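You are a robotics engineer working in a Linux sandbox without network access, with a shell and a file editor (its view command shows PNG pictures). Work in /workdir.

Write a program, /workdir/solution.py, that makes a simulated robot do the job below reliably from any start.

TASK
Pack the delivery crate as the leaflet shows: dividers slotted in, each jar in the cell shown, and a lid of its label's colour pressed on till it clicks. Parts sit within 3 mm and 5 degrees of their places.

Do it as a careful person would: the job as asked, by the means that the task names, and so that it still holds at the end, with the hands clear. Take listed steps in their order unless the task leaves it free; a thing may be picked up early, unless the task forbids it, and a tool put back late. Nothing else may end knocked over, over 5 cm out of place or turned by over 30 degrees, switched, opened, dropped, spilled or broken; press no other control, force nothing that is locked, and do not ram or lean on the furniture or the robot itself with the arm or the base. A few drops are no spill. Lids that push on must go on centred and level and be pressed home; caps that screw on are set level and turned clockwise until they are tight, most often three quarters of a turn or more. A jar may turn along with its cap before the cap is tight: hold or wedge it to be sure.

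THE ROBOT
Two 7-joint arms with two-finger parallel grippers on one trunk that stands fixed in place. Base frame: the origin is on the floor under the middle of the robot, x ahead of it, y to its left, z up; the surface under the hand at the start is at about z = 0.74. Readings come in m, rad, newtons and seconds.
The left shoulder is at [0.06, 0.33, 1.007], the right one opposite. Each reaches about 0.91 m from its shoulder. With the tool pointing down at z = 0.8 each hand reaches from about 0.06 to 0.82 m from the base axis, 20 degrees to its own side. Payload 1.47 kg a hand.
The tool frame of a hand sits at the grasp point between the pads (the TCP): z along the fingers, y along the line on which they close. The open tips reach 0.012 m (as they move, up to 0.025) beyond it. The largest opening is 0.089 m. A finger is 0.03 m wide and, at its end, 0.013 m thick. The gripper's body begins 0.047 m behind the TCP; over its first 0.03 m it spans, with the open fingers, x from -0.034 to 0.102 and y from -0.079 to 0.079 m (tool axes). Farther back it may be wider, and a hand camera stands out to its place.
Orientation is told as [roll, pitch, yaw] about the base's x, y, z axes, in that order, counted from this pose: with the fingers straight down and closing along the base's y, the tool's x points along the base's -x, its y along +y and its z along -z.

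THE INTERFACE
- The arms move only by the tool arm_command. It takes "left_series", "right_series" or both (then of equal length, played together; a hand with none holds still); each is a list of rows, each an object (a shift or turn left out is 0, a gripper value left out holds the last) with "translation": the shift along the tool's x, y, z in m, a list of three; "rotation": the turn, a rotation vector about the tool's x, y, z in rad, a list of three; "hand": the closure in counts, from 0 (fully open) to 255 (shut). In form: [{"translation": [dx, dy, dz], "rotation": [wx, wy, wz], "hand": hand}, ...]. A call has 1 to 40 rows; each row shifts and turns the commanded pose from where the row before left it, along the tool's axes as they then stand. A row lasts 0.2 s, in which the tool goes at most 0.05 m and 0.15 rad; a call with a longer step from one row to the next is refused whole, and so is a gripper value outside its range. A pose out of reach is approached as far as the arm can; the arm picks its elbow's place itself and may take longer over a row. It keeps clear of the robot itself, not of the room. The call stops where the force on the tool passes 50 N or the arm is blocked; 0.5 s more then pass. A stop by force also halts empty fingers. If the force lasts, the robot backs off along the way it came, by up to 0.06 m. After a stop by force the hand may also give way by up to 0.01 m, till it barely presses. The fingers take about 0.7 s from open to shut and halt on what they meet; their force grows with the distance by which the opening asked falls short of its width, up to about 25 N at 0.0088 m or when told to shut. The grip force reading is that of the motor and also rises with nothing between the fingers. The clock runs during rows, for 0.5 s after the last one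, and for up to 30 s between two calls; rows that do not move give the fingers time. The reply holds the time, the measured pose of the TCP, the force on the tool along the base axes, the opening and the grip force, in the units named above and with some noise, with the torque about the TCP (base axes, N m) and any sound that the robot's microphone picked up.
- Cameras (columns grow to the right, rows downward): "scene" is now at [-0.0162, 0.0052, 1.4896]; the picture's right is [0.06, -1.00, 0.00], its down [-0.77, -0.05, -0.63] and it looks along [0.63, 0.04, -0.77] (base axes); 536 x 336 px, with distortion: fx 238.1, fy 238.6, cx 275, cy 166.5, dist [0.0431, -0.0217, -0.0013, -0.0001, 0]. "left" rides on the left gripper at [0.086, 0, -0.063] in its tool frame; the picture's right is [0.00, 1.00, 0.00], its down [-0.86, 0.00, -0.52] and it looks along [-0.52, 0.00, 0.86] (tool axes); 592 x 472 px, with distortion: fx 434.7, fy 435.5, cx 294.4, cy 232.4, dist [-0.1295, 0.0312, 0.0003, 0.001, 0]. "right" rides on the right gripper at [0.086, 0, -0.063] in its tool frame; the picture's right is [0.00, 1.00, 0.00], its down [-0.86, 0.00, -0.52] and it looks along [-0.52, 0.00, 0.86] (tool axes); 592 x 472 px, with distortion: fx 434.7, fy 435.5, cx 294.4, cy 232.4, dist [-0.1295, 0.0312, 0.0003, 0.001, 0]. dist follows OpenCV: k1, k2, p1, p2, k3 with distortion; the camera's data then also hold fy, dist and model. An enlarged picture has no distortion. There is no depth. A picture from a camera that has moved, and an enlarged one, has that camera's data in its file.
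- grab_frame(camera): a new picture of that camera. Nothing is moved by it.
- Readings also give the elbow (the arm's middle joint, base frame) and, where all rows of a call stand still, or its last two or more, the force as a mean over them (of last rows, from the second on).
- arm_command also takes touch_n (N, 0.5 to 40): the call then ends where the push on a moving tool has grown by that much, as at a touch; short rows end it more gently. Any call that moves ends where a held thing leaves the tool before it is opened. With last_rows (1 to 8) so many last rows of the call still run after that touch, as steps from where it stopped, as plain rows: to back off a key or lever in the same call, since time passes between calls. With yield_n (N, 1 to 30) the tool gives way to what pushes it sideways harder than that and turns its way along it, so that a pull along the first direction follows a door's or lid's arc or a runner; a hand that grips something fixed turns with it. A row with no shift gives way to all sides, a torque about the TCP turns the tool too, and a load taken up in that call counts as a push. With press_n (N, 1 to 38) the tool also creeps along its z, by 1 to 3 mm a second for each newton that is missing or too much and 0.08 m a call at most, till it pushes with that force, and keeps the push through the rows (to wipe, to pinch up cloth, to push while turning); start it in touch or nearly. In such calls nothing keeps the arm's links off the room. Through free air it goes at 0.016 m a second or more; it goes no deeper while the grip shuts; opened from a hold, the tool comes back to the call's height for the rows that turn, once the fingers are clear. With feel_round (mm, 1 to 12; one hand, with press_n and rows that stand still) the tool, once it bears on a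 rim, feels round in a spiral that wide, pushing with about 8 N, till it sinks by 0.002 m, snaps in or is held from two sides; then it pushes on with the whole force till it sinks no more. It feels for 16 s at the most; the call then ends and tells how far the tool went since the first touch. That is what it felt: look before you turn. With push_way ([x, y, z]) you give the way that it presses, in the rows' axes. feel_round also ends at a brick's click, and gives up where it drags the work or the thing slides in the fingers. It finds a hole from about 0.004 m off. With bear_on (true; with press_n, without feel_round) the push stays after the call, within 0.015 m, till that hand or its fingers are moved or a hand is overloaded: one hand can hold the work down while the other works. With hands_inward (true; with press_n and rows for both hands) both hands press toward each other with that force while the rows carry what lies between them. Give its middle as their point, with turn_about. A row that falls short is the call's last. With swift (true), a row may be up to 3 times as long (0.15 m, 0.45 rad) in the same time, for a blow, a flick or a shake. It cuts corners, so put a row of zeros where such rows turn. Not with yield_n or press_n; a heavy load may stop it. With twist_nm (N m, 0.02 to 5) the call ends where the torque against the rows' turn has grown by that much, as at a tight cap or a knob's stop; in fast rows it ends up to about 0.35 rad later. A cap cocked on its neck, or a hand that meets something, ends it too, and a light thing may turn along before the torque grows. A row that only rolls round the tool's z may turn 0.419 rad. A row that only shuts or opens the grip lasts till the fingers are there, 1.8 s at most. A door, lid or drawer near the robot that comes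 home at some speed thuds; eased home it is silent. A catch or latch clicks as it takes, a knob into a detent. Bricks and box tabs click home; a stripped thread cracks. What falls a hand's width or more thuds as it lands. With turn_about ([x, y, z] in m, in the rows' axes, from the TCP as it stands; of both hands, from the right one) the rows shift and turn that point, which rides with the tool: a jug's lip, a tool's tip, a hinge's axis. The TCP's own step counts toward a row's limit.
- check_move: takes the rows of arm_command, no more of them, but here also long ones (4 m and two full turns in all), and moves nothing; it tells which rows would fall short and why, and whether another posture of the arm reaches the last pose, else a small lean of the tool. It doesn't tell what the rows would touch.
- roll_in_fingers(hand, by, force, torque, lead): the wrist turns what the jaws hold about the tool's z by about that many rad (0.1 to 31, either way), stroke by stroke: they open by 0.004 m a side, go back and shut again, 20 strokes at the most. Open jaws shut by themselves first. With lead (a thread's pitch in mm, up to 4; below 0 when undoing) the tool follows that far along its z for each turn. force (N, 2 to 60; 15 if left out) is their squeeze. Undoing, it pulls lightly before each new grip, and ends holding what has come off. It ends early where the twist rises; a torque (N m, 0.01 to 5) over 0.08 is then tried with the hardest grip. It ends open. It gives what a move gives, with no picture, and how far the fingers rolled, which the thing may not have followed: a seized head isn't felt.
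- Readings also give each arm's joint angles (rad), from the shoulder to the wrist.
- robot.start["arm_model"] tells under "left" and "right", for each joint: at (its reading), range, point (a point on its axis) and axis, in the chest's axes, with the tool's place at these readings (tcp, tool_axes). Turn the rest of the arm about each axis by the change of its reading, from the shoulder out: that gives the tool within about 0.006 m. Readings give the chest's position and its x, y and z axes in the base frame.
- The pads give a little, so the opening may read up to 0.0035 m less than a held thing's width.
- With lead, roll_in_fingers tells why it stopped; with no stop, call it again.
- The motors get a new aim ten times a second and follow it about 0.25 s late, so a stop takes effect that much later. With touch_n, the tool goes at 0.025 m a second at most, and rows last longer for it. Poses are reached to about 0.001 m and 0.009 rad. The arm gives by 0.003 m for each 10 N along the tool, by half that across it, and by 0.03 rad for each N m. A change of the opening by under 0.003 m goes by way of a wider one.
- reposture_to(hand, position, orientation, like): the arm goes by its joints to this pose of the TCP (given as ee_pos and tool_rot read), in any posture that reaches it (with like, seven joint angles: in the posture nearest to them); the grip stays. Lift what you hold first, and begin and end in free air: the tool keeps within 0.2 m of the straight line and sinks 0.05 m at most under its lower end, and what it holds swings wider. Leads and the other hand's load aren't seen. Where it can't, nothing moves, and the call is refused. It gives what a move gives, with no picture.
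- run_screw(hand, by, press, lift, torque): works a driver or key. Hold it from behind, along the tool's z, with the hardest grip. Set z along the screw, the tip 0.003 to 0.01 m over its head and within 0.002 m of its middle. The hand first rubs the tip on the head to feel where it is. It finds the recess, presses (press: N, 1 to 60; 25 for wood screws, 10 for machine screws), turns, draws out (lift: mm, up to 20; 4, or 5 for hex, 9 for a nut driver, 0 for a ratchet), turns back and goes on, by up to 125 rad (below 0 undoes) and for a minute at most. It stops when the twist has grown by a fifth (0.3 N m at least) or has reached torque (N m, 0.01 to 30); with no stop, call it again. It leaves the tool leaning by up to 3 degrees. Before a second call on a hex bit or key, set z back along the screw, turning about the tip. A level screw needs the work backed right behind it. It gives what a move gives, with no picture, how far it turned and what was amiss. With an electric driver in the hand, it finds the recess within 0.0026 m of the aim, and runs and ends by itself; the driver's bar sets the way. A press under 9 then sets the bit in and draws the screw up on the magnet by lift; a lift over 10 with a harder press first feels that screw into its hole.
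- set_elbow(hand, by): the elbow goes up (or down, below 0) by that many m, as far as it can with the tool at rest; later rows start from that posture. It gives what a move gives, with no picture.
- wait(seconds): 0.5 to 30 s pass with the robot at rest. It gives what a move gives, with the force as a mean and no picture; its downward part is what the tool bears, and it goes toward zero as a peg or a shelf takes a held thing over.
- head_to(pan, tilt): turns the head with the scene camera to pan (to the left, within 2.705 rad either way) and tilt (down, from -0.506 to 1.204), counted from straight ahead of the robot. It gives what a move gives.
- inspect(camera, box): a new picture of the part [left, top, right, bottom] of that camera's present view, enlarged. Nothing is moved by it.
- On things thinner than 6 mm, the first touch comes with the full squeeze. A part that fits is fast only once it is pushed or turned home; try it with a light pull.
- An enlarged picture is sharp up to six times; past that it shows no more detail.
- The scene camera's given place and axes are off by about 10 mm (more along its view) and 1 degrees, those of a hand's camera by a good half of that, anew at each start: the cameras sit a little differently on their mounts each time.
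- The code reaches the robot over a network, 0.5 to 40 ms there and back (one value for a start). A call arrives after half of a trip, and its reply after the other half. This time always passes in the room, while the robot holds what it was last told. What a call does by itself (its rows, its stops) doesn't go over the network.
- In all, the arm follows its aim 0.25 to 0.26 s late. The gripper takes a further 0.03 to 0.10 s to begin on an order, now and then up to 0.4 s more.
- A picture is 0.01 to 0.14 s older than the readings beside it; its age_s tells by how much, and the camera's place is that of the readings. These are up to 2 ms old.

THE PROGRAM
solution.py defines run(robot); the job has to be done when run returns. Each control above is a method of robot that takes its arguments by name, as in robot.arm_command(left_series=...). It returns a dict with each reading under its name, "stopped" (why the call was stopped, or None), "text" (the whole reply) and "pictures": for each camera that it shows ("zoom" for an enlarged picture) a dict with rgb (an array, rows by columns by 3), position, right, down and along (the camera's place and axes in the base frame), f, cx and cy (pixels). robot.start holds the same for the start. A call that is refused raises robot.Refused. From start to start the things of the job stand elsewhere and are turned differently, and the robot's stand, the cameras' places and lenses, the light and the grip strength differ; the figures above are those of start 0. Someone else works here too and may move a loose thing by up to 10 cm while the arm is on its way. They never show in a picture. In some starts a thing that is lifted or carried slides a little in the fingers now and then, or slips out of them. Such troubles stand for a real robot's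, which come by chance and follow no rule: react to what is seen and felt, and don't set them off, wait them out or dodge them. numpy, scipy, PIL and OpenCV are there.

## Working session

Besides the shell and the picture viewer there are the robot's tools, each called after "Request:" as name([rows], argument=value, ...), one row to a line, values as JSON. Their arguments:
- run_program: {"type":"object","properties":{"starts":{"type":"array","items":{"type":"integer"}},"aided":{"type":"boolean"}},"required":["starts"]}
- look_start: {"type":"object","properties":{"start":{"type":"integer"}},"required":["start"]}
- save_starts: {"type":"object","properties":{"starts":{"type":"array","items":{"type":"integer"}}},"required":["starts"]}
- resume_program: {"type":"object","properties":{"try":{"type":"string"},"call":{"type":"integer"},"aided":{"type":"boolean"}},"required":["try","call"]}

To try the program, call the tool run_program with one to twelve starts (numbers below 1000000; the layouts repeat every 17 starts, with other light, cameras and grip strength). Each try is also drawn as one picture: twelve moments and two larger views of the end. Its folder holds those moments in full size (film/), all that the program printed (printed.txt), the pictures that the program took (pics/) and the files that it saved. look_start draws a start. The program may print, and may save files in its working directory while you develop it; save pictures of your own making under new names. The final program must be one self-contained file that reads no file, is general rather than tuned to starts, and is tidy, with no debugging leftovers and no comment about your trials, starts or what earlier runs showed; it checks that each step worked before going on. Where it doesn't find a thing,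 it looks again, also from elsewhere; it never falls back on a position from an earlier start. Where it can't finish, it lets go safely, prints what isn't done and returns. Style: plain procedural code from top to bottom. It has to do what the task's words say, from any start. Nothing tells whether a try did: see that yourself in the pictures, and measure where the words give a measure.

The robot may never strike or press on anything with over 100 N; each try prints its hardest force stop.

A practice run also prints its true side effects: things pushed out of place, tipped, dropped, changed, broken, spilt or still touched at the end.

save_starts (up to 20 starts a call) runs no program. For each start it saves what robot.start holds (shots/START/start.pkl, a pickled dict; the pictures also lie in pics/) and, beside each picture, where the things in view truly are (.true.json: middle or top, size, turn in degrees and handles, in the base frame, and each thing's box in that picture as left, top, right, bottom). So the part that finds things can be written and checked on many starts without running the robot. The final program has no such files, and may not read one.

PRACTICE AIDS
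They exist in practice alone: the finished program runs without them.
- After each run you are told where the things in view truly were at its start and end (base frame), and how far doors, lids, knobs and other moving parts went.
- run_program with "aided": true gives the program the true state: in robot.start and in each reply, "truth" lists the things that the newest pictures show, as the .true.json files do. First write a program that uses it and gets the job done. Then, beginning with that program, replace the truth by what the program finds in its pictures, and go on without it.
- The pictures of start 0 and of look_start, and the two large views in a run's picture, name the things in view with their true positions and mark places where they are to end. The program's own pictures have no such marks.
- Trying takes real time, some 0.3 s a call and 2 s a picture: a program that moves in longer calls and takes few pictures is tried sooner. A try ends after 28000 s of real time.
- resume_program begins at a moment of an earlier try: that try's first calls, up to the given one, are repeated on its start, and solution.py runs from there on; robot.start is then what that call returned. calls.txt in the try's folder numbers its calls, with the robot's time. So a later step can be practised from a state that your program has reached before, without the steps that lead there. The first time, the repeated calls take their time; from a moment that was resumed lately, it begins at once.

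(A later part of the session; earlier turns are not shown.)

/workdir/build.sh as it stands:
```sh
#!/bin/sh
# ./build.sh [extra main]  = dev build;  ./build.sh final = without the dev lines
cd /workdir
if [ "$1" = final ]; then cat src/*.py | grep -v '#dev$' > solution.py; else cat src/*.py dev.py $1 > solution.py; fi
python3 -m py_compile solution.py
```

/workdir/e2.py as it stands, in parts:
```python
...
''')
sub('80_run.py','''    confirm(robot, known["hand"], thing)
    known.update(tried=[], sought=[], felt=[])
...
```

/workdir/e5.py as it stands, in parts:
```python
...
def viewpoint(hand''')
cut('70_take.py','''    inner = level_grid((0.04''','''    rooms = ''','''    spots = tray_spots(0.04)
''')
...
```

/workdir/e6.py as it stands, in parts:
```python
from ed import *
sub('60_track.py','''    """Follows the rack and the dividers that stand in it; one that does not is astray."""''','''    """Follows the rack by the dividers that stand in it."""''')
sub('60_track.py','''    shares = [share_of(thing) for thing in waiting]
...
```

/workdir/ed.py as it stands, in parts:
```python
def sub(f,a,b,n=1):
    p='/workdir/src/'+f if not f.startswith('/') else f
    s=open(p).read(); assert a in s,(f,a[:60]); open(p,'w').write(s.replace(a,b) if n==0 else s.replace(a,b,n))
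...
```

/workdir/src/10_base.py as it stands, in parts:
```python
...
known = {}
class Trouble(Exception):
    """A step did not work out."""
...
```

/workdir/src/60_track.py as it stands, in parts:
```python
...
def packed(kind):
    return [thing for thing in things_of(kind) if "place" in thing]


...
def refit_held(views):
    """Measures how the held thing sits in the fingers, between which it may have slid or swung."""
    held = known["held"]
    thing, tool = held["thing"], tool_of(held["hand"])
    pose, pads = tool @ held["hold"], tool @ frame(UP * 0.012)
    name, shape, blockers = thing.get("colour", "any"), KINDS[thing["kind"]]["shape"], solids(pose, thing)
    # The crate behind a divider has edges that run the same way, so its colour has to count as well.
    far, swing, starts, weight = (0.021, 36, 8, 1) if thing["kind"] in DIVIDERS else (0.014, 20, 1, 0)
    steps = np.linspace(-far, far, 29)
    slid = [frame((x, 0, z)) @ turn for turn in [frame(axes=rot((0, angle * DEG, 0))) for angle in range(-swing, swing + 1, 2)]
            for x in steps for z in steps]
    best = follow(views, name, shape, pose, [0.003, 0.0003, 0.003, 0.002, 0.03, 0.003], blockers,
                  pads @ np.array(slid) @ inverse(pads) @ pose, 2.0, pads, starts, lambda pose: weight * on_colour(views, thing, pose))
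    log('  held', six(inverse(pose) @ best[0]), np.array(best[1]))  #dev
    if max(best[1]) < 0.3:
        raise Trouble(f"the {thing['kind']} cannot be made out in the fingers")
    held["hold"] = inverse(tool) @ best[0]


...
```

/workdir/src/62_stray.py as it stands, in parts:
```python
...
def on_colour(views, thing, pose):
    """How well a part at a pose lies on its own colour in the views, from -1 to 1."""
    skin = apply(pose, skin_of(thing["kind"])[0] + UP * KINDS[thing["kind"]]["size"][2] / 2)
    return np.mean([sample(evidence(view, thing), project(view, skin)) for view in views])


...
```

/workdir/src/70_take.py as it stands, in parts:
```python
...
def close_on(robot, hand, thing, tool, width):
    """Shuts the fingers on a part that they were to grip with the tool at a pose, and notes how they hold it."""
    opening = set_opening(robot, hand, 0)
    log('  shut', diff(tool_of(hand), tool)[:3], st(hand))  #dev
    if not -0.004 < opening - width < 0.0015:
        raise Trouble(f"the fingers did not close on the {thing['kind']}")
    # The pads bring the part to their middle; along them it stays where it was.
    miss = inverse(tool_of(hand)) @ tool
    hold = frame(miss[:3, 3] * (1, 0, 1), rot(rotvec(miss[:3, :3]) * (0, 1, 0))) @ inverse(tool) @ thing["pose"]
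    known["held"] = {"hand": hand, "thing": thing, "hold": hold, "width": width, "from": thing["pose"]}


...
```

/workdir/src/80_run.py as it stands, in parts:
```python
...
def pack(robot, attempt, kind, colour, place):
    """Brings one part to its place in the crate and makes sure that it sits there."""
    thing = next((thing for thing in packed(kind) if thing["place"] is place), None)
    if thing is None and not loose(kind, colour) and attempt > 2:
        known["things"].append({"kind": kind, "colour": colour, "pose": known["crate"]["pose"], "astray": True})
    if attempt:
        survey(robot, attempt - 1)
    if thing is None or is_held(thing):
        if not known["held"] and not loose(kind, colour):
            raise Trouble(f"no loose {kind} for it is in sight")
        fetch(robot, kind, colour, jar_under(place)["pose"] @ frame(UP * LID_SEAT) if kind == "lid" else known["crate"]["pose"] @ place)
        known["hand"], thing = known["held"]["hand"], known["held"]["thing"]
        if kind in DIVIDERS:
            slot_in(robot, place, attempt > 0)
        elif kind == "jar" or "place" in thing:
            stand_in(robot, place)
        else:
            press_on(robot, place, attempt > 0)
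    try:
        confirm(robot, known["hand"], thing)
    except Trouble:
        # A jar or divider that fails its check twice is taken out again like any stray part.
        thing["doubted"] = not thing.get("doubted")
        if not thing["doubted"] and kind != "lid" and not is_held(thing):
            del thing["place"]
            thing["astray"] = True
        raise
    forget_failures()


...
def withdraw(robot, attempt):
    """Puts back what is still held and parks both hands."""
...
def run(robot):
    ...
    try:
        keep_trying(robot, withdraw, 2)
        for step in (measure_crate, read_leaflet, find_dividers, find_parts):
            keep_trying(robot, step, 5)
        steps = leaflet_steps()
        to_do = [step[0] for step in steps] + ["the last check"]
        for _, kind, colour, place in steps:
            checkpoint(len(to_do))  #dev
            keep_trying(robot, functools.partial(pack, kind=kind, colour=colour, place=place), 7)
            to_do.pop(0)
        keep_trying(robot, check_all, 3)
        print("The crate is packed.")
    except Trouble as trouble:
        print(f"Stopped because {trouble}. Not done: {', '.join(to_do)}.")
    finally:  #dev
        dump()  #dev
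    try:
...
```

```bash
cd /workdir; cat src/45_plan.py; cat src/65_survey.py
```

```text
# ---------------------------------------------------------------- choosing poses for the hands

def rim_points(length, width, z, corner=0.0):
    corners = [(-length / 2, -width / 2, z), (length / 2, -width / 2, z), (length / 2, width / 2, z), (-length / 2, width / 2, z)]
    points = np.vstack([line(a, b, UP, 0.005, 0)[:, :3] for a, b in zip(corners, corners[1:] + corners)])
    inner = np.array([length / 2 - corner, width / 2 - corner, z])
    core = np.clip(points, -inner, inner)
    return core + corner * unit(points - core)


def round_points(radius, high):
    rings = [(radius, z) for z in np.linspace(0, high, int(high / 0.012) + 2)] + [(radius / 2, 0), (radius / 2, high)]
    return np.vstack([arc(min(r, NECK_R) if z > NECK_Z else r, z, 0, 2 * np.pi, 0, 0, int(1200 * r))[:, :3] for r, z in rings])


def divider_kind(length, tips):
    boxes = functools.partial(divider_boxes, length)
    return {"boxes": boxes, "points": points_in(boxes(np.eye(4)), 0.009), "shape": divider_shape(length),
            "size": (length, THICK, HIGH), "tips": tips, "lean": 45}


def round_kind(radius, high, shape, tips, lean):
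    return {"boxes": functools.partial(round_boxes, radius, high), "points": round_points(radius, high), "shape": shape,
            "size": (2 * radius, 2 * radius, high), "tips": tips, "lean": lean}


# For each kind of thing: the boxes that may hide what is behind it, and points on it that the hands keep clear of.
# For the parts also: their shape in pictures, their size, the height of the finger tips above their foot,
# and how far the hand may lean while putting them in place.
KINDS = {
    "long divider": divider_kind(LONG, 0.016),
    "short divider": divider_kind(SHORT, 0.018),
    "jar": round_kind(JAR_R, JAR_H, band_shape, 0.048, 15),
    "lid": round_kind(LID_R, LID_H, lid_shape, 0.002, 20),
    "crate": {"boxes": crate_boxes,
              "points": np.vstack([rim_points(CRATE_L - inset, CRATE_W - inset, z)
                                   for inset in (0, 2 * (WALL + LINER)) for z in (CRATE_H / 2, CRATE_H)])},
    "tray": {"boxes": lambda pose: [],
             "points": np.vstack([rim_points(TRAY_L - inset, TRAY_W - inset, TRAY_H, 0.015) for inset in (0, 0.012)])},
    "rack": {"boxes": lambda pose: [], "points": points_in(rack_boxes(np.eye(4)), 0.011)},
    "leaflet": {"boxes": leaflet_boxes, "points": points_in(leaflet_boxes(np.eye(4)), 0.012)},
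}


def obstacles(near, skip):
    """Points on the known things round a pose, and where the fingers have met something."""
    points = [apply(thing["pose"], KINDS[thing["kind"]]["points"]) for thing in known["things"] if thing is not skip]
    points = np.vstack(points + known["felt"])
    return points[np.linalg.norm(points[:, :2] - near[:2, 3], axis=1) < 0.35]


def clearance(tool, points, width, shut=None):
    """How far a hand stays from the nearest of the points, up to ROOM; below zero if it meets them or the table."""
    near, least = apply(inverse(tool), points), ROOM
    near = near[(np.abs(near[:, :2]) < 0.115).all(1)]
    for k, (pose, half) in enumerate(hand_boxes(np.eye(4), width, shut=shut)):
        # The finger tips come down gently and may graze what a part rests on.
        middle = pose[:3, 3] - UP * (0.002 if k >= 4 else 0)
        if apply(tool, middle)[2] - np.abs(tool[2, :3]) @ half < TABLE + (0 if k >= 4 else ROOM):
            return -1.0
        beyond = np.abs(near - middle) - half
        least = np.min(np.linalg.norm(beyond.clip(0), axis=1) + beyond.max(1).clip(None, 0), initial=least)
    return least


def tool_at(place, yaw, lean=0.0):
    """A tool pose. Its camera lies opposite to the yaw's heading; a lean tips the fingers towards the camera."""
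    return frame(place, rot(UP * yaw) @ DOWN @ rot((0, lean, 0)))


def tip_and_yaw(hand, tool):
    """A tool's turn, split into the tipping of its axis and the yaw that the wrist has wound up."""
    axis = np.cross(-UP, tool[:3, 2])
    tip = unit(axis) * tipping(tool)
    middle = SIDE[hand] * 160 * DEG
    return tip, middle + wrap(yaw_of(rot(-tip) @ tool[:3, :3] @ DOWN) - middle)


def tipping(tool):
    """The angle between a tool's axis and straight down."""
    return np.pi - tilt_of(tool)


def stretch(hand, tool):
    """How far the arm's wrist is from its shoulder with the tool at a pose."""
    way = apply(tool, (0, 0, -0.247)) - SHOULDER[hand]
    along = way @ tool[:3, 2]
    return np.hypot(along, np.sqrt(way @ way - along ** 2) - 0.076)


def best_tool(hand, options, thing, width, shut=None, rise=RISE, yaw=None):
    """Of (cost, tool) options, the one that is cheap, clear of other things and in reach, also when raised.

    Returns its merit and the tool; the tool is None if no option will do.
    """
    points, best = obstacles(options[0][1], thing), (-np.inf, None)
    for cost, tool in options:
        wound = tip_and_yaw(hand, tool)[1]
        reach = max(stretch(hand, shifted(tool, UP * up)) for up in (0, rise))
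        cost += 0.01 * sum(apart(tool, missed) < 0.06 and np.abs(tool - missed)[:3, :3].max() < 0.25 for missed in known["missed"][hand])
        cost += 0.003 * reach + 0.0004 * abs(wound - (SIDE[hand] * 135 * DEG if yaw is None else yaw))
        if ROOM - cost > best[0] and 0.25 < reach < 0.638 and abs(SIDE[hand] * wound - 160 * DEG) < 135 * DEG:
            room = clearance(tool, points, width, shut)
            if room > 0.001 and room - cost > best[0]:
                best = (room - cost, tool)
    return best


def to_take(width):
    """The fingers' opening for going round a thing of this width."""
    return max(width + 0.012, 0.022)


def to_leave(width):
    """The fingers' opening for drawing off it."""
    return max(width + 0.009, 0.016)


def turns_of(kind):
    """The turns about its own z that leave a part as it is."""
    return np.arange(0, 360, 7.5 if kind in ROUND else 180) * DEG


def stance(kind, pose):
    """How a part lies: "standing", "upside down" or "lying", a frame under it whose z points up through it, and
    its size along that frame's axes."""
    length, thick, high = KINDS[kind]["size"]
    pose = levelled(pose)
    rising = pose[2, :3]
    if abs(rising[2]) > (np.cos(50 * DEG) if kind in ROUND else abs(rising[1])):
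        name, x, z, size = "standing" if rising[2] > 0 else "upside down", (1, 0, 0), UP * np.sign(rising[2]), (length, thick, high)
    elif kind in ROUND:
        name, x, z, size = "lying", UP, unit(rising * (1, 1, 0)), (high, thick, length)
    else:
        name, x, z, size = "lying", (1, 0, 0), unit(rising * (0, 1, 0)), (length, high, thick)
    return name, pose @ frame(UP * high / 2 - z * size[2] / 2, np.c_[x, np.cross(z, x), z]), size


def grasps(kind, pose, lean, anyhow=False):
    """The (cost, tool) options that would grip a part at a pose.

    A part that does not stand is taken near an end, which leaves room for the other hand.
    With anyhow, a divider may also be taken at other places and less deeply.
    """
    name, base, (length, width, high) = stance(kind, pose)
    tips = 0.001 + high / 10 if name == "lying" else KINDS[kind]["tips"]
    end, options = max(length / 2 - 0.023, 0), []
    for turn in (0, np.pi) if name == "lying" else turns_of(kind):
        if kind in DIVIDERS and name != "standing":
            places = [(0, np.array((s * end, 0, 0))) for s in (-1, 1)]
        elif name == "lying":
            places = [(0, np.array((-end, 0, 0)))]
        else:
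            places = [(0, heading(turn) * (0.033 if kind == "short divider" else -min(0.008, 0.025 * np.sin(lean))))]
        if anyhow and kind in DIVIDERS:
            others = (0.085, end, end + 0.016) if kind == "long divider" else (end, end + 0.016)
            places += [(0.005, np.array((s * x, 0, 0))) for x in others for s in (-1, 1)]
            places += [(cost + 0.002, place + UP * 0.012) for cost, place in places if name != "lying"]
        for cost, place in places:
            tool = base @ tool_at(place + UP * (tips + 0.015 * np.sin(lean)), turn, lean) @ frame(-UP * finger_reach(width))
            options.append((cost + 0.008 * tipping(tool), tool))
    return options


def choose_grasp(thing, goal=None):
    """The merit, hand and tool pose of the best grasp with which the thing can also be put at the goal."""
    kind, best = thing["kind"], (-np.inf, None, None)
    name, _, (_, width, _) = stance(kind, thing["pose"])
    if goal is not None and name != "standing":
        return best
    for lean in np.arange(0, 61 if goal is None else KINDS[kind]["lean"] + 1, 5) * DEG:
        taking = grasps(kind, thing["pose"], lean, goal is None)
        for hand in SIDE:
            # A divider that lies flat is best passed on with its upper edge towards the other hand.
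            options = [(cost + 0.004 * (SIDE[hand] * tool[:3, 1] @ thing["pose"][:3, 2] < -0.5), tool) for cost, tool in taking]
            merit, tool = best_tool(hand, options, thing, to_take(width), width)
            if goal is not None and merit + ROOM > best[0]:
                merit += best_tool(hand, grasps(kind, goal, lean), thing, to_leave(width), width, goal_rise(goal))[0]
            elif goal is not None:
                continue
            if merit > best[0]:
                best = (merit, hand, tool)
    return best


def goal_rise(goal):
    """How far above a goal the thing for it is carried."""
    return max(TABLE + RISE - goal[2, 3], 0.04)


def choose_placing(goal):
    """The tool pose that sets the held thing at a goal, turned as suits the hand; None if there is none."""
    hand, thing, hold, width = (known["held"][key] for key in ("hand", "thing", "hold", "width"))
    options = [(0, goal @ flat(0, 0, 0, turn) @ inverse(hold)) for turn in turns_of(thing["kind"])]
    if tipping(options[0][1]) > 70 * DEG:
        return None
    return best_tool(hand, options, thing, to_leave(width), width, goal_rise(goal), tip_and_yaw(hand, tool_of(hand))[1])[1]


def choose_meeting():
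    """The poses at which the holding hand offers its part in the air and the other hand takes it as if it stood."""
    giver, thing, hold, width = (known["held"][key] for key in ("hand", "thing", "hold", "width"))
    kind, standing = thing["kind"], frame(UP * 2 * TABLE)
    giving, middle = standing @ inverse(hold), standing @ frame(UP * KINDS[kind]["size"][2] / 2)
    points = points_in(hand_boxes(giving, to_take(width), shut=width), 0.008)
    across, best = KINDS[kind]["size"][1], (-np.inf, None, None)
    for lean in (0, 10 * DEG, 20 * DEG):
        for cost, taking in grasps(kind, standing, lean)[::3 if kind in ROUND else 1]:
            room = clearance(taking, points, to_take(across) + 0.006, across)
            # The hands come from their own sides, and the pair may be rolled about the line between them.
            between = unit(apply(giving, -UP * 0.5) - apply(taking, -UP * 0.5)) * SIDE[giver]
            aside = unit(np.cross(between, (0.6, 0.7, 0.4)))
            facing = inverse(frame(middle[:3, 3], np.c_[aside, between, np.cross(aside, between)]))
            for roll in np.arange(0, 360 if room > 0.002 else 0, 15) * DEG:
                tools = [frame(MEETING, rot((0, roll, 0))) @ facing @ tool for tool in (giving, taking)]
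                merit = room - cost + sum(best_tool(hand, [(0.01 * tipping(tool), tool)], thing, width, rise=0)[0]
                                          for hand, tool in zip((giver, OTHER[giver]), tools))
                if merit > best[0]:
                    best = (merit, *tools)
    return best[1:]


def choose_pusher(thing, way, far):
    """The hand and tool pose that would push a part along a way with the side of the shut finger tips; or None."""
    own = apply(levelled(thing["pose"]), KINDS[thing["kind"]]["points"])
    middle, low, top = own.mean(0), own[:, 2].min(), own[:, 2].max()
    in_line = own[np.abs((own - middle) @ np.cross(UP, way)) < 0.018]
    last = in_line[(in_line @ way).argmin()]
    behind = middle + way * ((last - middle) @ way - 0.021)
    ahead, options = obstacles(thing["pose"], thing), []
    attitudes = [(np.pi, 0)] + list(itertools.product((0, np.pi / 2, -np.pi / 2), (0, 0.25, 0.5)))
    for z, (turn, lean) in itertools.product(np.linspace(low + 0.003, top - 0.0025, 5), attitudes):
        tool = tool_at((*behind[:2], z + 0.015 * np.sin(lean)), np.arctan2(way[1], way[0]) + turn, lean) @ frame(-UP * finger_reach(0))
        if z < low + 0.035 and all(clearance(shifted(tool, way * step), ahead, 0) > 0.001 for step in np.arange(0.02, far + 0.02, 0.02)):
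            options.append((0.02 * lean + 0.3 * (z - low) + 0.002 * abs(np.sin(turn)), tool))
    if not options:
        return None
    (_, tool), hand = max(((best_tool(hand, options, None, 0), hand) for hand in SIDE), key=lambda option: option[0][0])
    return None if tool is None else (hand, tool)


def shoves(thing, distances):
    """The (way, distance, hand, tool pose) of the pushes that a thing has room for; short ones into the open come first."""
    pose, own = thing["pose"], apply(thing["pose"], KINDS[thing["kind"]]["points"])
    others = obstacles(pose, thing)
    others = others[(others[:, 2] > own[:, 2].min() + 0.002) & ~(in_crate(others) & (thing is known["crate"])), :2]
    outline = spatial.KDTree(own[:, :2])

    def crowding(shift, within):
        return np.exp(-(outline.query(others - shift[:2], distance_upper_bound=3 * within)[0] / within) ** 2).sum()

    # The table ends a little in front of the crate.
    front = min(known["crate"]["pose"][0, 3] - CRATE_W / 2 + 0.01, own[:, 0].mean() - 0.005)
    ways = [heading(yaw_of(pose) + turn * DEG) for turn in range(0, 360, 15 if thing["kind"] in ROUND else 90)]
    ways.sort(key=lambda way: crowding(0.025 * way, 0.015))
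    for far in distances:
        ways = [way for way in ways if crowding(far * way, 0.004) < 1.2 * crowding(0 * way, 0.004) + 2 and (own + far * way)[:, 0].mean() > front]
        for way in ways[:8]:
            pusher = choose_pusher(thing, way, far + 0.01)
            if pusher is not None:
                yield way, far, *pusher


def choose_shove(thing):
    """What to push, with which way, distance, hand and tool pose, so that a part can be gripped or else comes into the open."""
    fallback = None
    for pushed, distances in ((known["crate"], () if in_crate(thing["pose"][:3, 3]) else (0.01, 0.02)),
                              (thing, (0.015, 0.03, 0.05, 0.07, 0.1, 0.13))):
        for way, far, hand, tool in shoves(pushed, distances):
            move_thing(pushed, shifted(pushed["pose"], far * way))
            frees = choose_grasp(thing)[1] is not None
            move_thing(pushed, shifted(pushed["pose"], -far * way))
            if frees:
                return pushed, way, far + 0.008, hand, tool
            if pushed is thing and far <= 0.05 and (fallback is None or far > fallback[2]):
                fallback = (thing, way, far, hand, tool)
    if fallback is None:
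        raise Trouble(f"there is no way to grip the {thing['kind']}")
    return fallback


def choose_pin(hand):
    """The tool pose at which a hand's shut finger tips would hold down the tray next to the other hand; or None."""
    other = tool_of(OTHER[hand])
    spots = [spot for spot in tray_spots(0.03) if apart(spot, other) < 0.16]
    beside = np.vstack([points_in(hand_boxes(shifted(other, -UP * up), WIDE_OPEN, 0.01), 0.01) for up in (-0.04, 0, 0.07)])
    options = []
    for spot, lean in itertools.product(spots, (0, 0.4, 0.7, 0.9)):
        place = spot[:3, 3] + UP * (0.004 + 0.015 * np.sin(lean))
        tool = tool_at(place, np.arctan2(*(SHOULDER[hand] - place)[1::-1]), lean) @ frame(-UP * finger_reach(0))
        if stretch(hand, tool) < 0.64 and clearance(tool, beside, 0) > 0.001:
            options.append((0.2 * apart(spot, other), tool))
    return best_tool(hand, options, None, 0, rise=0.07)[1] if options else None


def tray_spots(margin):
    """Places all over the trays' floors, this far or farther from their edges."""
    half = np.array([TRAY_L, TRAY_W]) / 2 - margin
    return [frame(place) for tray in things_of("tray") for place in apply(tray["pose"], level_grid(-half, half, 0.015, TRAY_FLOOR).reshape(-1, 3))]


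def viewpoint(hand, target, yaw, lean, distance):
    """A tool pose whose camera has the target in the part of its picture that the fingers leave free."""
    tool = tool_at((0, 0, 0), SIDE[hand] * yaw * DEG, lean * DEG)
    return shifted(tool, target - apply(tool, CAMERA_AT + distance * np.array([-np.sin(24 * DEG), 0, np.cos(24 * DEG)])))


def choose_viewpoint(hand, thing, yaw):
    """A tool pose from which the hand's camera sees a thing aslant, with as little as may be in the way."""
    target = thing["pose"][:3, 3] + UP * (ROUND[thing["kind"]]["seen"] if thing["kind"] in ROUND else HIGH)
    blockers, options = solids(thing["pose"], thing), []
    for turn, (lean, distance, cost) in itertools.product(range(30, 300, 15), ((-12, 0.25, 0), (0, 0.25, 0.002), (62, 0.31, 0.004))):
        tool = viewpoint(hand, target, turn, lean, distance)
        eye = apply(tool, CAMERA_AT)
        near = target + [JAR_R * heading(np.arctan2(*(eye - target)[1::-1]) + aside) - UP * 0.005 for aside in (-0.9, 0, 0.9)]
        options.append((cost + 0.006 * hidden(near, eye, blockers).mean(), tool))
    return best_tool(hand, options, None, WIDE_OPEN, rise=0, yaw=yaw)[1]


# ---------------------------------------------------------------- looking round

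def middle_zoom(robot, y=0.0):
    return zoom(robot, (0.33, y - 0.27, TABLE), (0.80, y + 0.27, TABLE + 0.04))


def side_zoom(robot, hand):
    return zoom(robot, (0.38, -SIDE[hand] * 0.06, TABLE), (0.95, SIDE[hand] * 0.65, TABLE + 0.06))


def close_zoom(robot, pose):
    return zoom(robot, pose[:3, 3] - (0.12, 0.165, 0), pose[:3, 3] + (0.1, 0.165, 0.12))


def crate_zoom(robot):
    return close_zoom(robot, known["crate"]["pose"])


def look_from(robot, hand, tool):
    """The picture of an empty hand's camera from a tool pose."""
    if known["reading"][hand + "_width"] < WIDE_OPEN - 0.005:
        set_opening(robot, hand, WIDE_OPEN)
    travel(robot, hand, tool)
    return look(robot, hand)


def measure_crate(robot, attempt):
    """Finds the crate and which way it faces, and sets the cameras right by looking at it from several sides."""
    known['tag'] = 'zc'  #dev
    aside = (0, -0.12, 0.12)[attempt % 3]
    known["mount"] = {camera: np.zeros(6) for camera in CAMERAS}
    first = middle_zoom(robot, aside)
    crate, share = find_crate(first)
    if share < 0.6:
        raise Trouble("the crate is not in sight")
    views = []
    known['tag'] = 'cal'  #dev
    for hand in SIDE:
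        for yaw, lean, distance, x, y in ((90, 0, 0.33, 0, 0.03), (180, 0, 0.28, 0.045, -0.03), (180, 0, 0.28, -0.045, 0.03),
                                          (270, 0, 0.33, 0, 0), (200, 30, 0.27, 0, 0)):
            tool = viewpoint(hand, crate[:3, 3] + (x, SIDE[hand] * y, CRATE_H), yaw, lean, distance)
            while stretch(hand, tool) > 0.635:
                tool = shifted(tool, (-0.007, SIDE[hand] * 0.007, 0))
            views.append(look_from(robot, hand, tool))
        park(robot, hand)
    known['tag'] = 'zc'  #dev
    views.append(middle_zoom(robot, aside))
    before, share = match_crate(first, crate, 0.036)
    if refit(views[-1:], "wood", crate_shape, before, [1e-4] * 6, reaches=(1.5,))[1][0] < 0.8 * share:
        raise Trouble("the crate was moved while it was being measured")
    crate, shares = calibrate(views, crate, 0.054 if attempt else 0.036)
    log('cal', six(crate), np.array(shares))  #dev
    if min(np.median(np.reshape(shares[:-1], (2, -1)), 1)) < 0.7 or shares[-1] < max(0.9 * share, 0.85 - 0.03 * attempt):
        raise Trouble("the cameras do not agree about the crate")
    known["crate"]["pose"] = max((crate, crate @ flat(0, 0, 0, np.pi)), key=lambda pose: dots_on_front(views, pose))
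    balance_colours(views, crate)
    log('balance', *known["balance"].values())  #dev
    log('dots', dots_on_front(views, crate), dots_on_front(views, crate @ flat(0, 0, 0, np.pi)))  #dev


def read_leaflet(robot, attempt):
    """Reads from the leaflet's plan which colour goes into which cell."""
    known['tag'] = 'zf'  #dev
    if attempt == 0:
        found = find_plan(zoom(robot, (0.80, -0.30, TABLE), (0.98, 0.26, 0.98)))
    else:
        hand = "right" if attempt % 2 else "left"
        found = find_plan(look_from(robot, hand, viewpoint(hand, np.array([0.86, 0.05 * attempt - 0.15, 0.78]), 170, 52, 0.33)))
        park(robot, hand)
    if found is None:
        raise Trouble("the leaflet's plan cannot be read")
    known["plan"] = found[0]
    known["things"].append({"kind": "leaflet", "pose": found[1]})
    log('plan', found[0], six(found[1]))  #dev


def find_dividers(robot, attempt):
    """Finds the four dividers in their rack."""
    known['tag'] = 'zc'  #dev
    rack, share = find_rack(middle_zoom(robot, known["crate"]["pose"][1, 3] + (0, -0.12, 0.12)[attempt % 3]))
    log('rack', six(rack), share)  #dev
    if share < 0.5:
        raise Trouble("the dividers are not in sight")
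    known["things"] += [{"kind": kind, "pose": pose} for kind, pose in rack_places(rack) + [("rack", rack)]]


def survey(robot, attempt):
    """Finds the crate, the trays and every loose part anew; with each attempt the hands look from other places."""
    park(robot, *SIDE)
    known['tag'] = 'zc'  #dev
    views = [middle_zoom(robot, known["crate"]["pose"][1, 3])]
    seek_crate(views[0])
    if known["held"]:
        return
    note_rack(views[0])
    known["things"] = [thing for thing in known["things"] if thing["kind"] != "tray"]
    for hand in SIDE:
        known['tag'] = 'zs'  #dev
        views.append(side_zoom(robot, hand))
        tray, share = find_tray(views[-1], hand)
        log('  tray', hand, six(tray), '%.2f' % share)  #dev
        if share > 0.4:
            known["things"].append({"kind": "tray", "pose": tray})
    known['tag'] = 'side'  #dev
    for hand in SIDE:
        for x, y, yaw, lean in (((0.52, 0.36, 90, 0), (0.70, 0.30, 90, 0)), ((0.50, 0.30, 180, 0), (0.76, 0.25, 170, 50)),
                                ((0.55, 0.25, 270, 0), (0.72, 0.05, 135, 40)))[attempt % 3]:
            views.append(look_from(robot, hand, viewpoint(hand, np.array([x, SIDE[hand] * y, 0.78]), yaw, lean, 0.36)))
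        park(robot, hand)
    sightings = note_round(views)
    refit_trays(views)
    for thing in known["things"]:
        if thing.get("astray"):
            # It is sought first where one like it stands, and also where it was last, for it may be hidden there.
            places = [(0, place) for place in stray_places(views, thing)] + [(0.12, thing["pose"])]
            places += [(-0.1, find["pose"]) for find in sightings if (find["kind"], find["colour"]) == (thing["kind"], thing.get("colour"))]
            log('  stray places', thing["kind"], *[six(place[1])[:2].round() for place in places])  #dev
            thing["guess"] = min(places, key=lambda entry: entry[0] + apart(entry[1], thing["pose"]) + 0.25 * count_near(entry[1], known["sought"]))[1]


def find_parts(robot, attempt):
    """Looks round till every jar and lid has been seen, or the hands have looked from all their places."""
    survey(robot, attempt)
    if attempt < 2 and len(things_of(*ROUND)) < 2 * len(known["plan"]):
        raise Trouble("some parts are not in sight")


def examine(robot, hand, thing, yaw):
    """The picture of a standing thing from a hand's camera, which goes to a good place for it."""
    tool = choose_viewpoint(hand, thing, yaw)
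    if tool is None:
        raise Trouble(f"the {thing['kind']} is out of reach")
    return look_from(robot, hand, tool)


def scrutinise(robot, thing):
    """Finds how a stray part lies, by looking at it from all sides that can be reached."""
    guess = thing.get("guess", thing["pose"])
    target = np.r_[guess[:2, 3], TABLE + 0.03]
    hand = "left" if target[1] > known["crate"]["pose"][1, 3] else "right"
    park(robot, *SIDE)
    known['tag'] = 'stray'  #dev
    views = [close_zoom(robot, flat(*target[:2], TABLE))]
    for yaw in (45, 125, 205, 285):
        options = [(0.0001 * abs(lean) + 0.0001 * abs(turn), viewpoint(hand, target, yaw + turn, lean, 0.31))
                   for lean in (-8, 10, 35, 60) for turn in (0, -25, 25)]
        tool = best_tool(hand, options, None, WIDE_OPEN, rise=0)[1]
        if tool is not None:
            views.append(look_from(robot, hand, tool))
    refit_trays(views)
    known["sought"].append(guess)
    find_stray(views, thing, guess)
    known["sought"].pop()
```

```bash
cd /workdir; cp -r src tmp/src_ctx12; cat > t80.py <<'EOF'
from ed import *
sub('60_track.py','far, swing, starts, weight = (0.021, 36, 8, 1)','far, swing, starts, weight = (0.021, 60, 8, 1)')
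sub('60_track.py','''    if max(best[1]) < 0.3:
        raise Trouble(f"the {thing['kind']} cannot be made out in the fingers")''','''    if max(best[1]) < 0.3 or weight * on_colour(views, thing, best[0]) < 0:
        raise Trouble(f"the {thing['kind']} cannot be made out in the fingers")''')
sub('70_take.py','"width": width, "from": thing["pose"]}','"width": width, "from": thing["pose"], "failures": 0}')
sub('80_run.py','''    thing = next((thing for thing in packed(kind) if thing["place"] is place), None)
    if thing is None and not loose''','''    thing, held = next((thing for thing in packed(kind) if thing["place"] is place), None), known["held"]
    if thing is None and held:
        # A hold that keeps failing is given up: the part is laid down and taken anew.
        held["failures"] += 1
        if held["failures"] > 2:
            withdraw(robot, held["failures"] - 3)
            held["thing"]["astray"] = True
    if thing is None and not loose''')
sub('80_run.py','place=place), 7)','place=place), 9)')
EOF
python3 t80.py; cat mk.sh; cat dev.py | head -120; ./build.sh; python3 chk.py | grep -E "UNDEF|^unused \["
```

```text
#!/bin/sh
# ./mk.sh "{layout: jobs}" seed
cd /workdir; sed "s/LAYOUT_TABLE/$(cat tmp/layouts.txt)/" main_drop.py > tmp/main.py; echo "SCENARIO = $1; SEED = $2" >> tmp/main.py; ./build.sh tmp/main.py
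import pickle, time, base64
SHOTS = []; STATES = {}
LOG = open('log.txt', 'w')
NC = [0]; TRUTH = [None]
def log(*a):
    print('%6.1f #%d' % (known['reading']['clock'], NC[0]), *a, file=LOG, flush=True)
np.set_printoptions(precision=2, suppress=True, linewidth=200)
_mv = make_view
def make_view(picture, camera, reading):
    v = _mv(picture, camera, reading)
    SHOTS.append((dict(picture, rgb=cv2.imencode('.png', picture['rgb'])[1].tobytes()), camera, {k: x for k, x in reading.items() if k not in ('pictures', 'text')}, known.get('tag'), snap(), TRUTH[0], NC[0]))
    if len(SHOTS) >= 30: dump()
    return v
def snap():
    return pickle.dumps({k: x for k, x in known.items() if k not in ('reading', 'scene', 'robot')})
def checkpoint(name):
    STATES[NC[0]] = (name, snap())
def dump():
    pickle.dump(SHOTS, open('shots_%04d.pkl' % NC[0], 'ab')); SHOTS.clear(); pickle.dump(STATES, open('states.pkl', 'wb'))
def six(p):
    return np.r_[p[:3, 3] * 1e3, rotvec(p[:3, :3]) / DEG]
def diff(a, b):
    return np.r_[(a[:3, 3] - b[:3, 3]) * 1e3, rotvec(a[:3, :3] @ b[:3, :3].T) / DEG]
TEXT = open('text.txt', 'w')
class Spy:
    def __init__(s, r): s.r = r; s.start = r.start; s.Refused = r.Refused
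    def __getattr__(s, n):
        def f(**k):
            NC[0] += 1
            o = getattr(s.r, n)(**k)
            print('#%d' % NC[0], n, {a: (len(b) if 'series' in a else b) for a, b in k.items()}, '\n', o['text'] if n not in ('grab_frame', 'inspect') else '', file=TEXT, flush=True)
            if 'truth' in o and n in ('inspect', 'grab_frame'): TRUTH[0] = o['truth']
            return o
        return f
def st(h):
    r = known['reading']
    return 'stop=%s F=%s T=%s w=%.1f g=%.0f %s' % (r['stopped'], r.get(h + '_mean force', r[h + '_contact_force']), r[h + '_torque'], r[h + '_width'] * 1e3, r[h + '_grip_force'], {k: x for k, x in r.items() if 'sound' in k or 'felt' in k or 'heard' in k} or '')
unused ['base64', 'rim_points', 'run', 'time']
```

```bash
cd /workdir; cat main_drop.py; ls; ls runs 2>/dev/null | tail -30; cat lg.sh
```

```text
# ---- dev experiments: short job, with deliberate drops
import os
LAYOUTS = LAYOUT_TABLE
ARM = {'at': None}
_play = play
_carry = carry
def carry(robot, goal):
    if ARM.get('top') is not None:
        by, hand = ARM.pop('top'), known['held']['hand']
        _play(robot, hand, rows_by(hand, by, 0.01) + rest(2))
        robot.arm_command(**{hand + '_series': [{'hand': 40}] + rest(2)})
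        log('DROP at top', by)
        _play(robot, hand, [{'hand': 255}] + rest(2))
    return _carry(robot, goal)
def play(robot, hand, rows, **options):
    if ARM['at'] is not None and holds(hand) and not options and len(rows) > 5 and held_pose()[2, 3] > TABLE + 0.09 and 'translation' in rows[0]:
        n = len([r for r in rows if r]); k = max(1, min(int(ARM['at'] * n), 30)); ARM['at'] = None
        rows = [dict(r) for r in rows[:k]]; rows[-1]['hand'] = 40
        robot.arm_command(**{hand + '_series': rows + rest(2)})
        log('DROP at row', k, 'of', n)
        return _play(robot, hand, [{'hand': 255}] + rest(2))
    return _play(robot, hand, rows, **options)

def run(robot):
    robot = Spy(robot)
    crate = {"kind": "crate", "pose": np.eye(4)}
    known.update(reading=robot.start, heard="", held=None, hand="right", crate=crate, things=[crate],
                 offset={hand: np.zeros(6) for hand in SIDE}, mount={camera: np.zeros(6) for camera in ("left", "right", "scene")}, balance={camera: np.ones(3) for camera in CAMERAS})
    forget_failures()
    for camera in known["mount"]:
        known["scene"] = make_view(robot.start["pictures"][camera], camera, robot.start)
    T = robot.start['truth']; T = T['things'] if isinstance(T, dict) else T
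    key = [t for t in T if 'crate' in t['name']][0]['centre'][:2] + [t for t in T if t['name'] == 'long divider'][0]['centre'][:2]
    layout = int(np.argmin(np.linalg.norm(np.array(LAYOUTS) - key, axis=1)))
    rng = np.random.default_rng(layout + SEED)
    log('layout', layout, os.getcwd())
    try:
        keep_trying(robot, withdraw, 2)
        for step in (measure_crate, read_leaflet, find_dividers, survey):
            keep_trying(robot, step, 5)
        steps = leaflet_steps()
        for job in SCENARIO[layout].split():
            log('JOB', job)
            if job == 'corner':
                goal = known['crate']['pose'] @ steps[8][3]
                worst = min(things_of('lid'), key=lambda t: choose_grasp(t)[0])
                log('worst', worst['colour'], six(worst['pose']), choose_grasp(worst)[0])
                known['tried'] = [t for t in things_of('lid') if t is not worst] * 30
                def step(robot, attempt):
                    if attempt: survey(robot, attempt - 1)
                    pick(robot, 'lid', worst['colour'], goal)
                keep_trying(robot, step, 3)
                known['tried'] = []
                set_aside(robot, free_spot(goal))
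                continue
            if job == 'far':
                goal = known['crate']['pose'] @ steps[4][3]
                worst = min(things_of('jar'), key=lambda t: choose_grasp(t, goal)[0])
                log('worst', worst['colour'], six(worst['pose']))
                known['tried'] = [t for t in things_of('jar') if t is not worst] * 30
                job = str([k for k, s in enumerate(steps) if s[1] == 'jar' and s[2] == worst['colour']][0])
            k = int(job.rstrip('ds')); _, kind, colour, place = steps[k]
            ARM['at'] = rng.uniform(0.05, 0.8) if job.endswith('d') else None
            if job.endswith('s'): ARM['top'] = np.r_[rng.choice([-1, 1]) * rng.uniform(0.003, 0.012), rng.normal() * 0.004, rng.uniform(-0.03, 0)]
            checkpoint(k)
            keep_trying(robot, functools.partial(pack, kind=kind, colour=colour, place=place), 7)
        print('done')
    except Trouble as trouble:
        print(f"Stopped because {trouble}.")
    finally:
        dump()
    keep_trying(robot, withdraw, 3)
__pycache__
build.sh
chk.py
dev.py
ds.py
ds2.py
ds3.py
e1.py
e2.py
e3.py
e4.py
e5.py
e6.py
ed.py
ev.py
ev2.py
kin.py
lg.sh
lib0.py
lo.py
main.py
main_div1.py
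main_drop.py
main_lid.py
main_old2.py
main_stuck.py
main_x.py
mk.sh
mont.py
off.py
pics
runs
sh2.py
shots
show.py
solution.py
src
start0
t1.py
t10.py
t11.py
t12.py
t13.py
t14.py
t15.py
t16.py
t17.py
t18.py
t19.py
t2.py
t20.py
t21.py
t22.py
t23.py
t24.py
t25.py
t26.py
t27.py
t28.py
t29.py
t3.py
t30.py
t31.py
t32.py
t33.py
t34.py
t35.py
t36.py
t37.py
t38.py
t39.py
t4.py
t40.py
t41.py
t42.py
t43.py
t44.py
t45.py
t46.py
t47.py
t48.py
t49.py
t5.py
t50.py
t51.py
t52.py
t53.py
t54.py
t55.py
t56.py
t57.py
t58.py
t59.py
t6.py
t60.py
t61.py
t62.py
t63.py
t64.py
t65.py
t66.py
t67.py
t68.py
t69.py
t7.py
t70.py
t71.py
t72.py
t73.py
t74.py
t75.py
t76.py
t77.py
t78.py
t8.py
t80.py
t9.py
tmp
tx.sh
022_start13
022_start14
022_start15
022_start16
022_start2
022_start3
022_start5
022_start9
023_start510
023_start511
023_start512
023_start513
023_start514
023_start516
023_start518
023_start520
023_start522
023_start524
023_start525
023_start526
024_start0
024_start13
024_start14
024_start15
024_start3
024_start4
024_start6
024_start7
024_start8
024_start9
#!/bin/sh
sed -E 's/stop=stopped in row [0-9]+ \([a-z]+ hand\): //; s/the force on the tool changed by as much as was asked.*tool got/TOUCH/; s/ +/ /g; s/np.float64//g' runs/$1/log.txt
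```

```bash
cd /workdir; sed -i 's/place=place), 7)/place=place), 9)/' main_drop.py; ./mk.sh "{k:'0s 1s 2s 3s' for k in range(17)}" 1; df -h /workdir | tail -1; du -sh runs
```

```text
/dev/vda        252G  8.5G   73G  11% /
6.7G	runs
```

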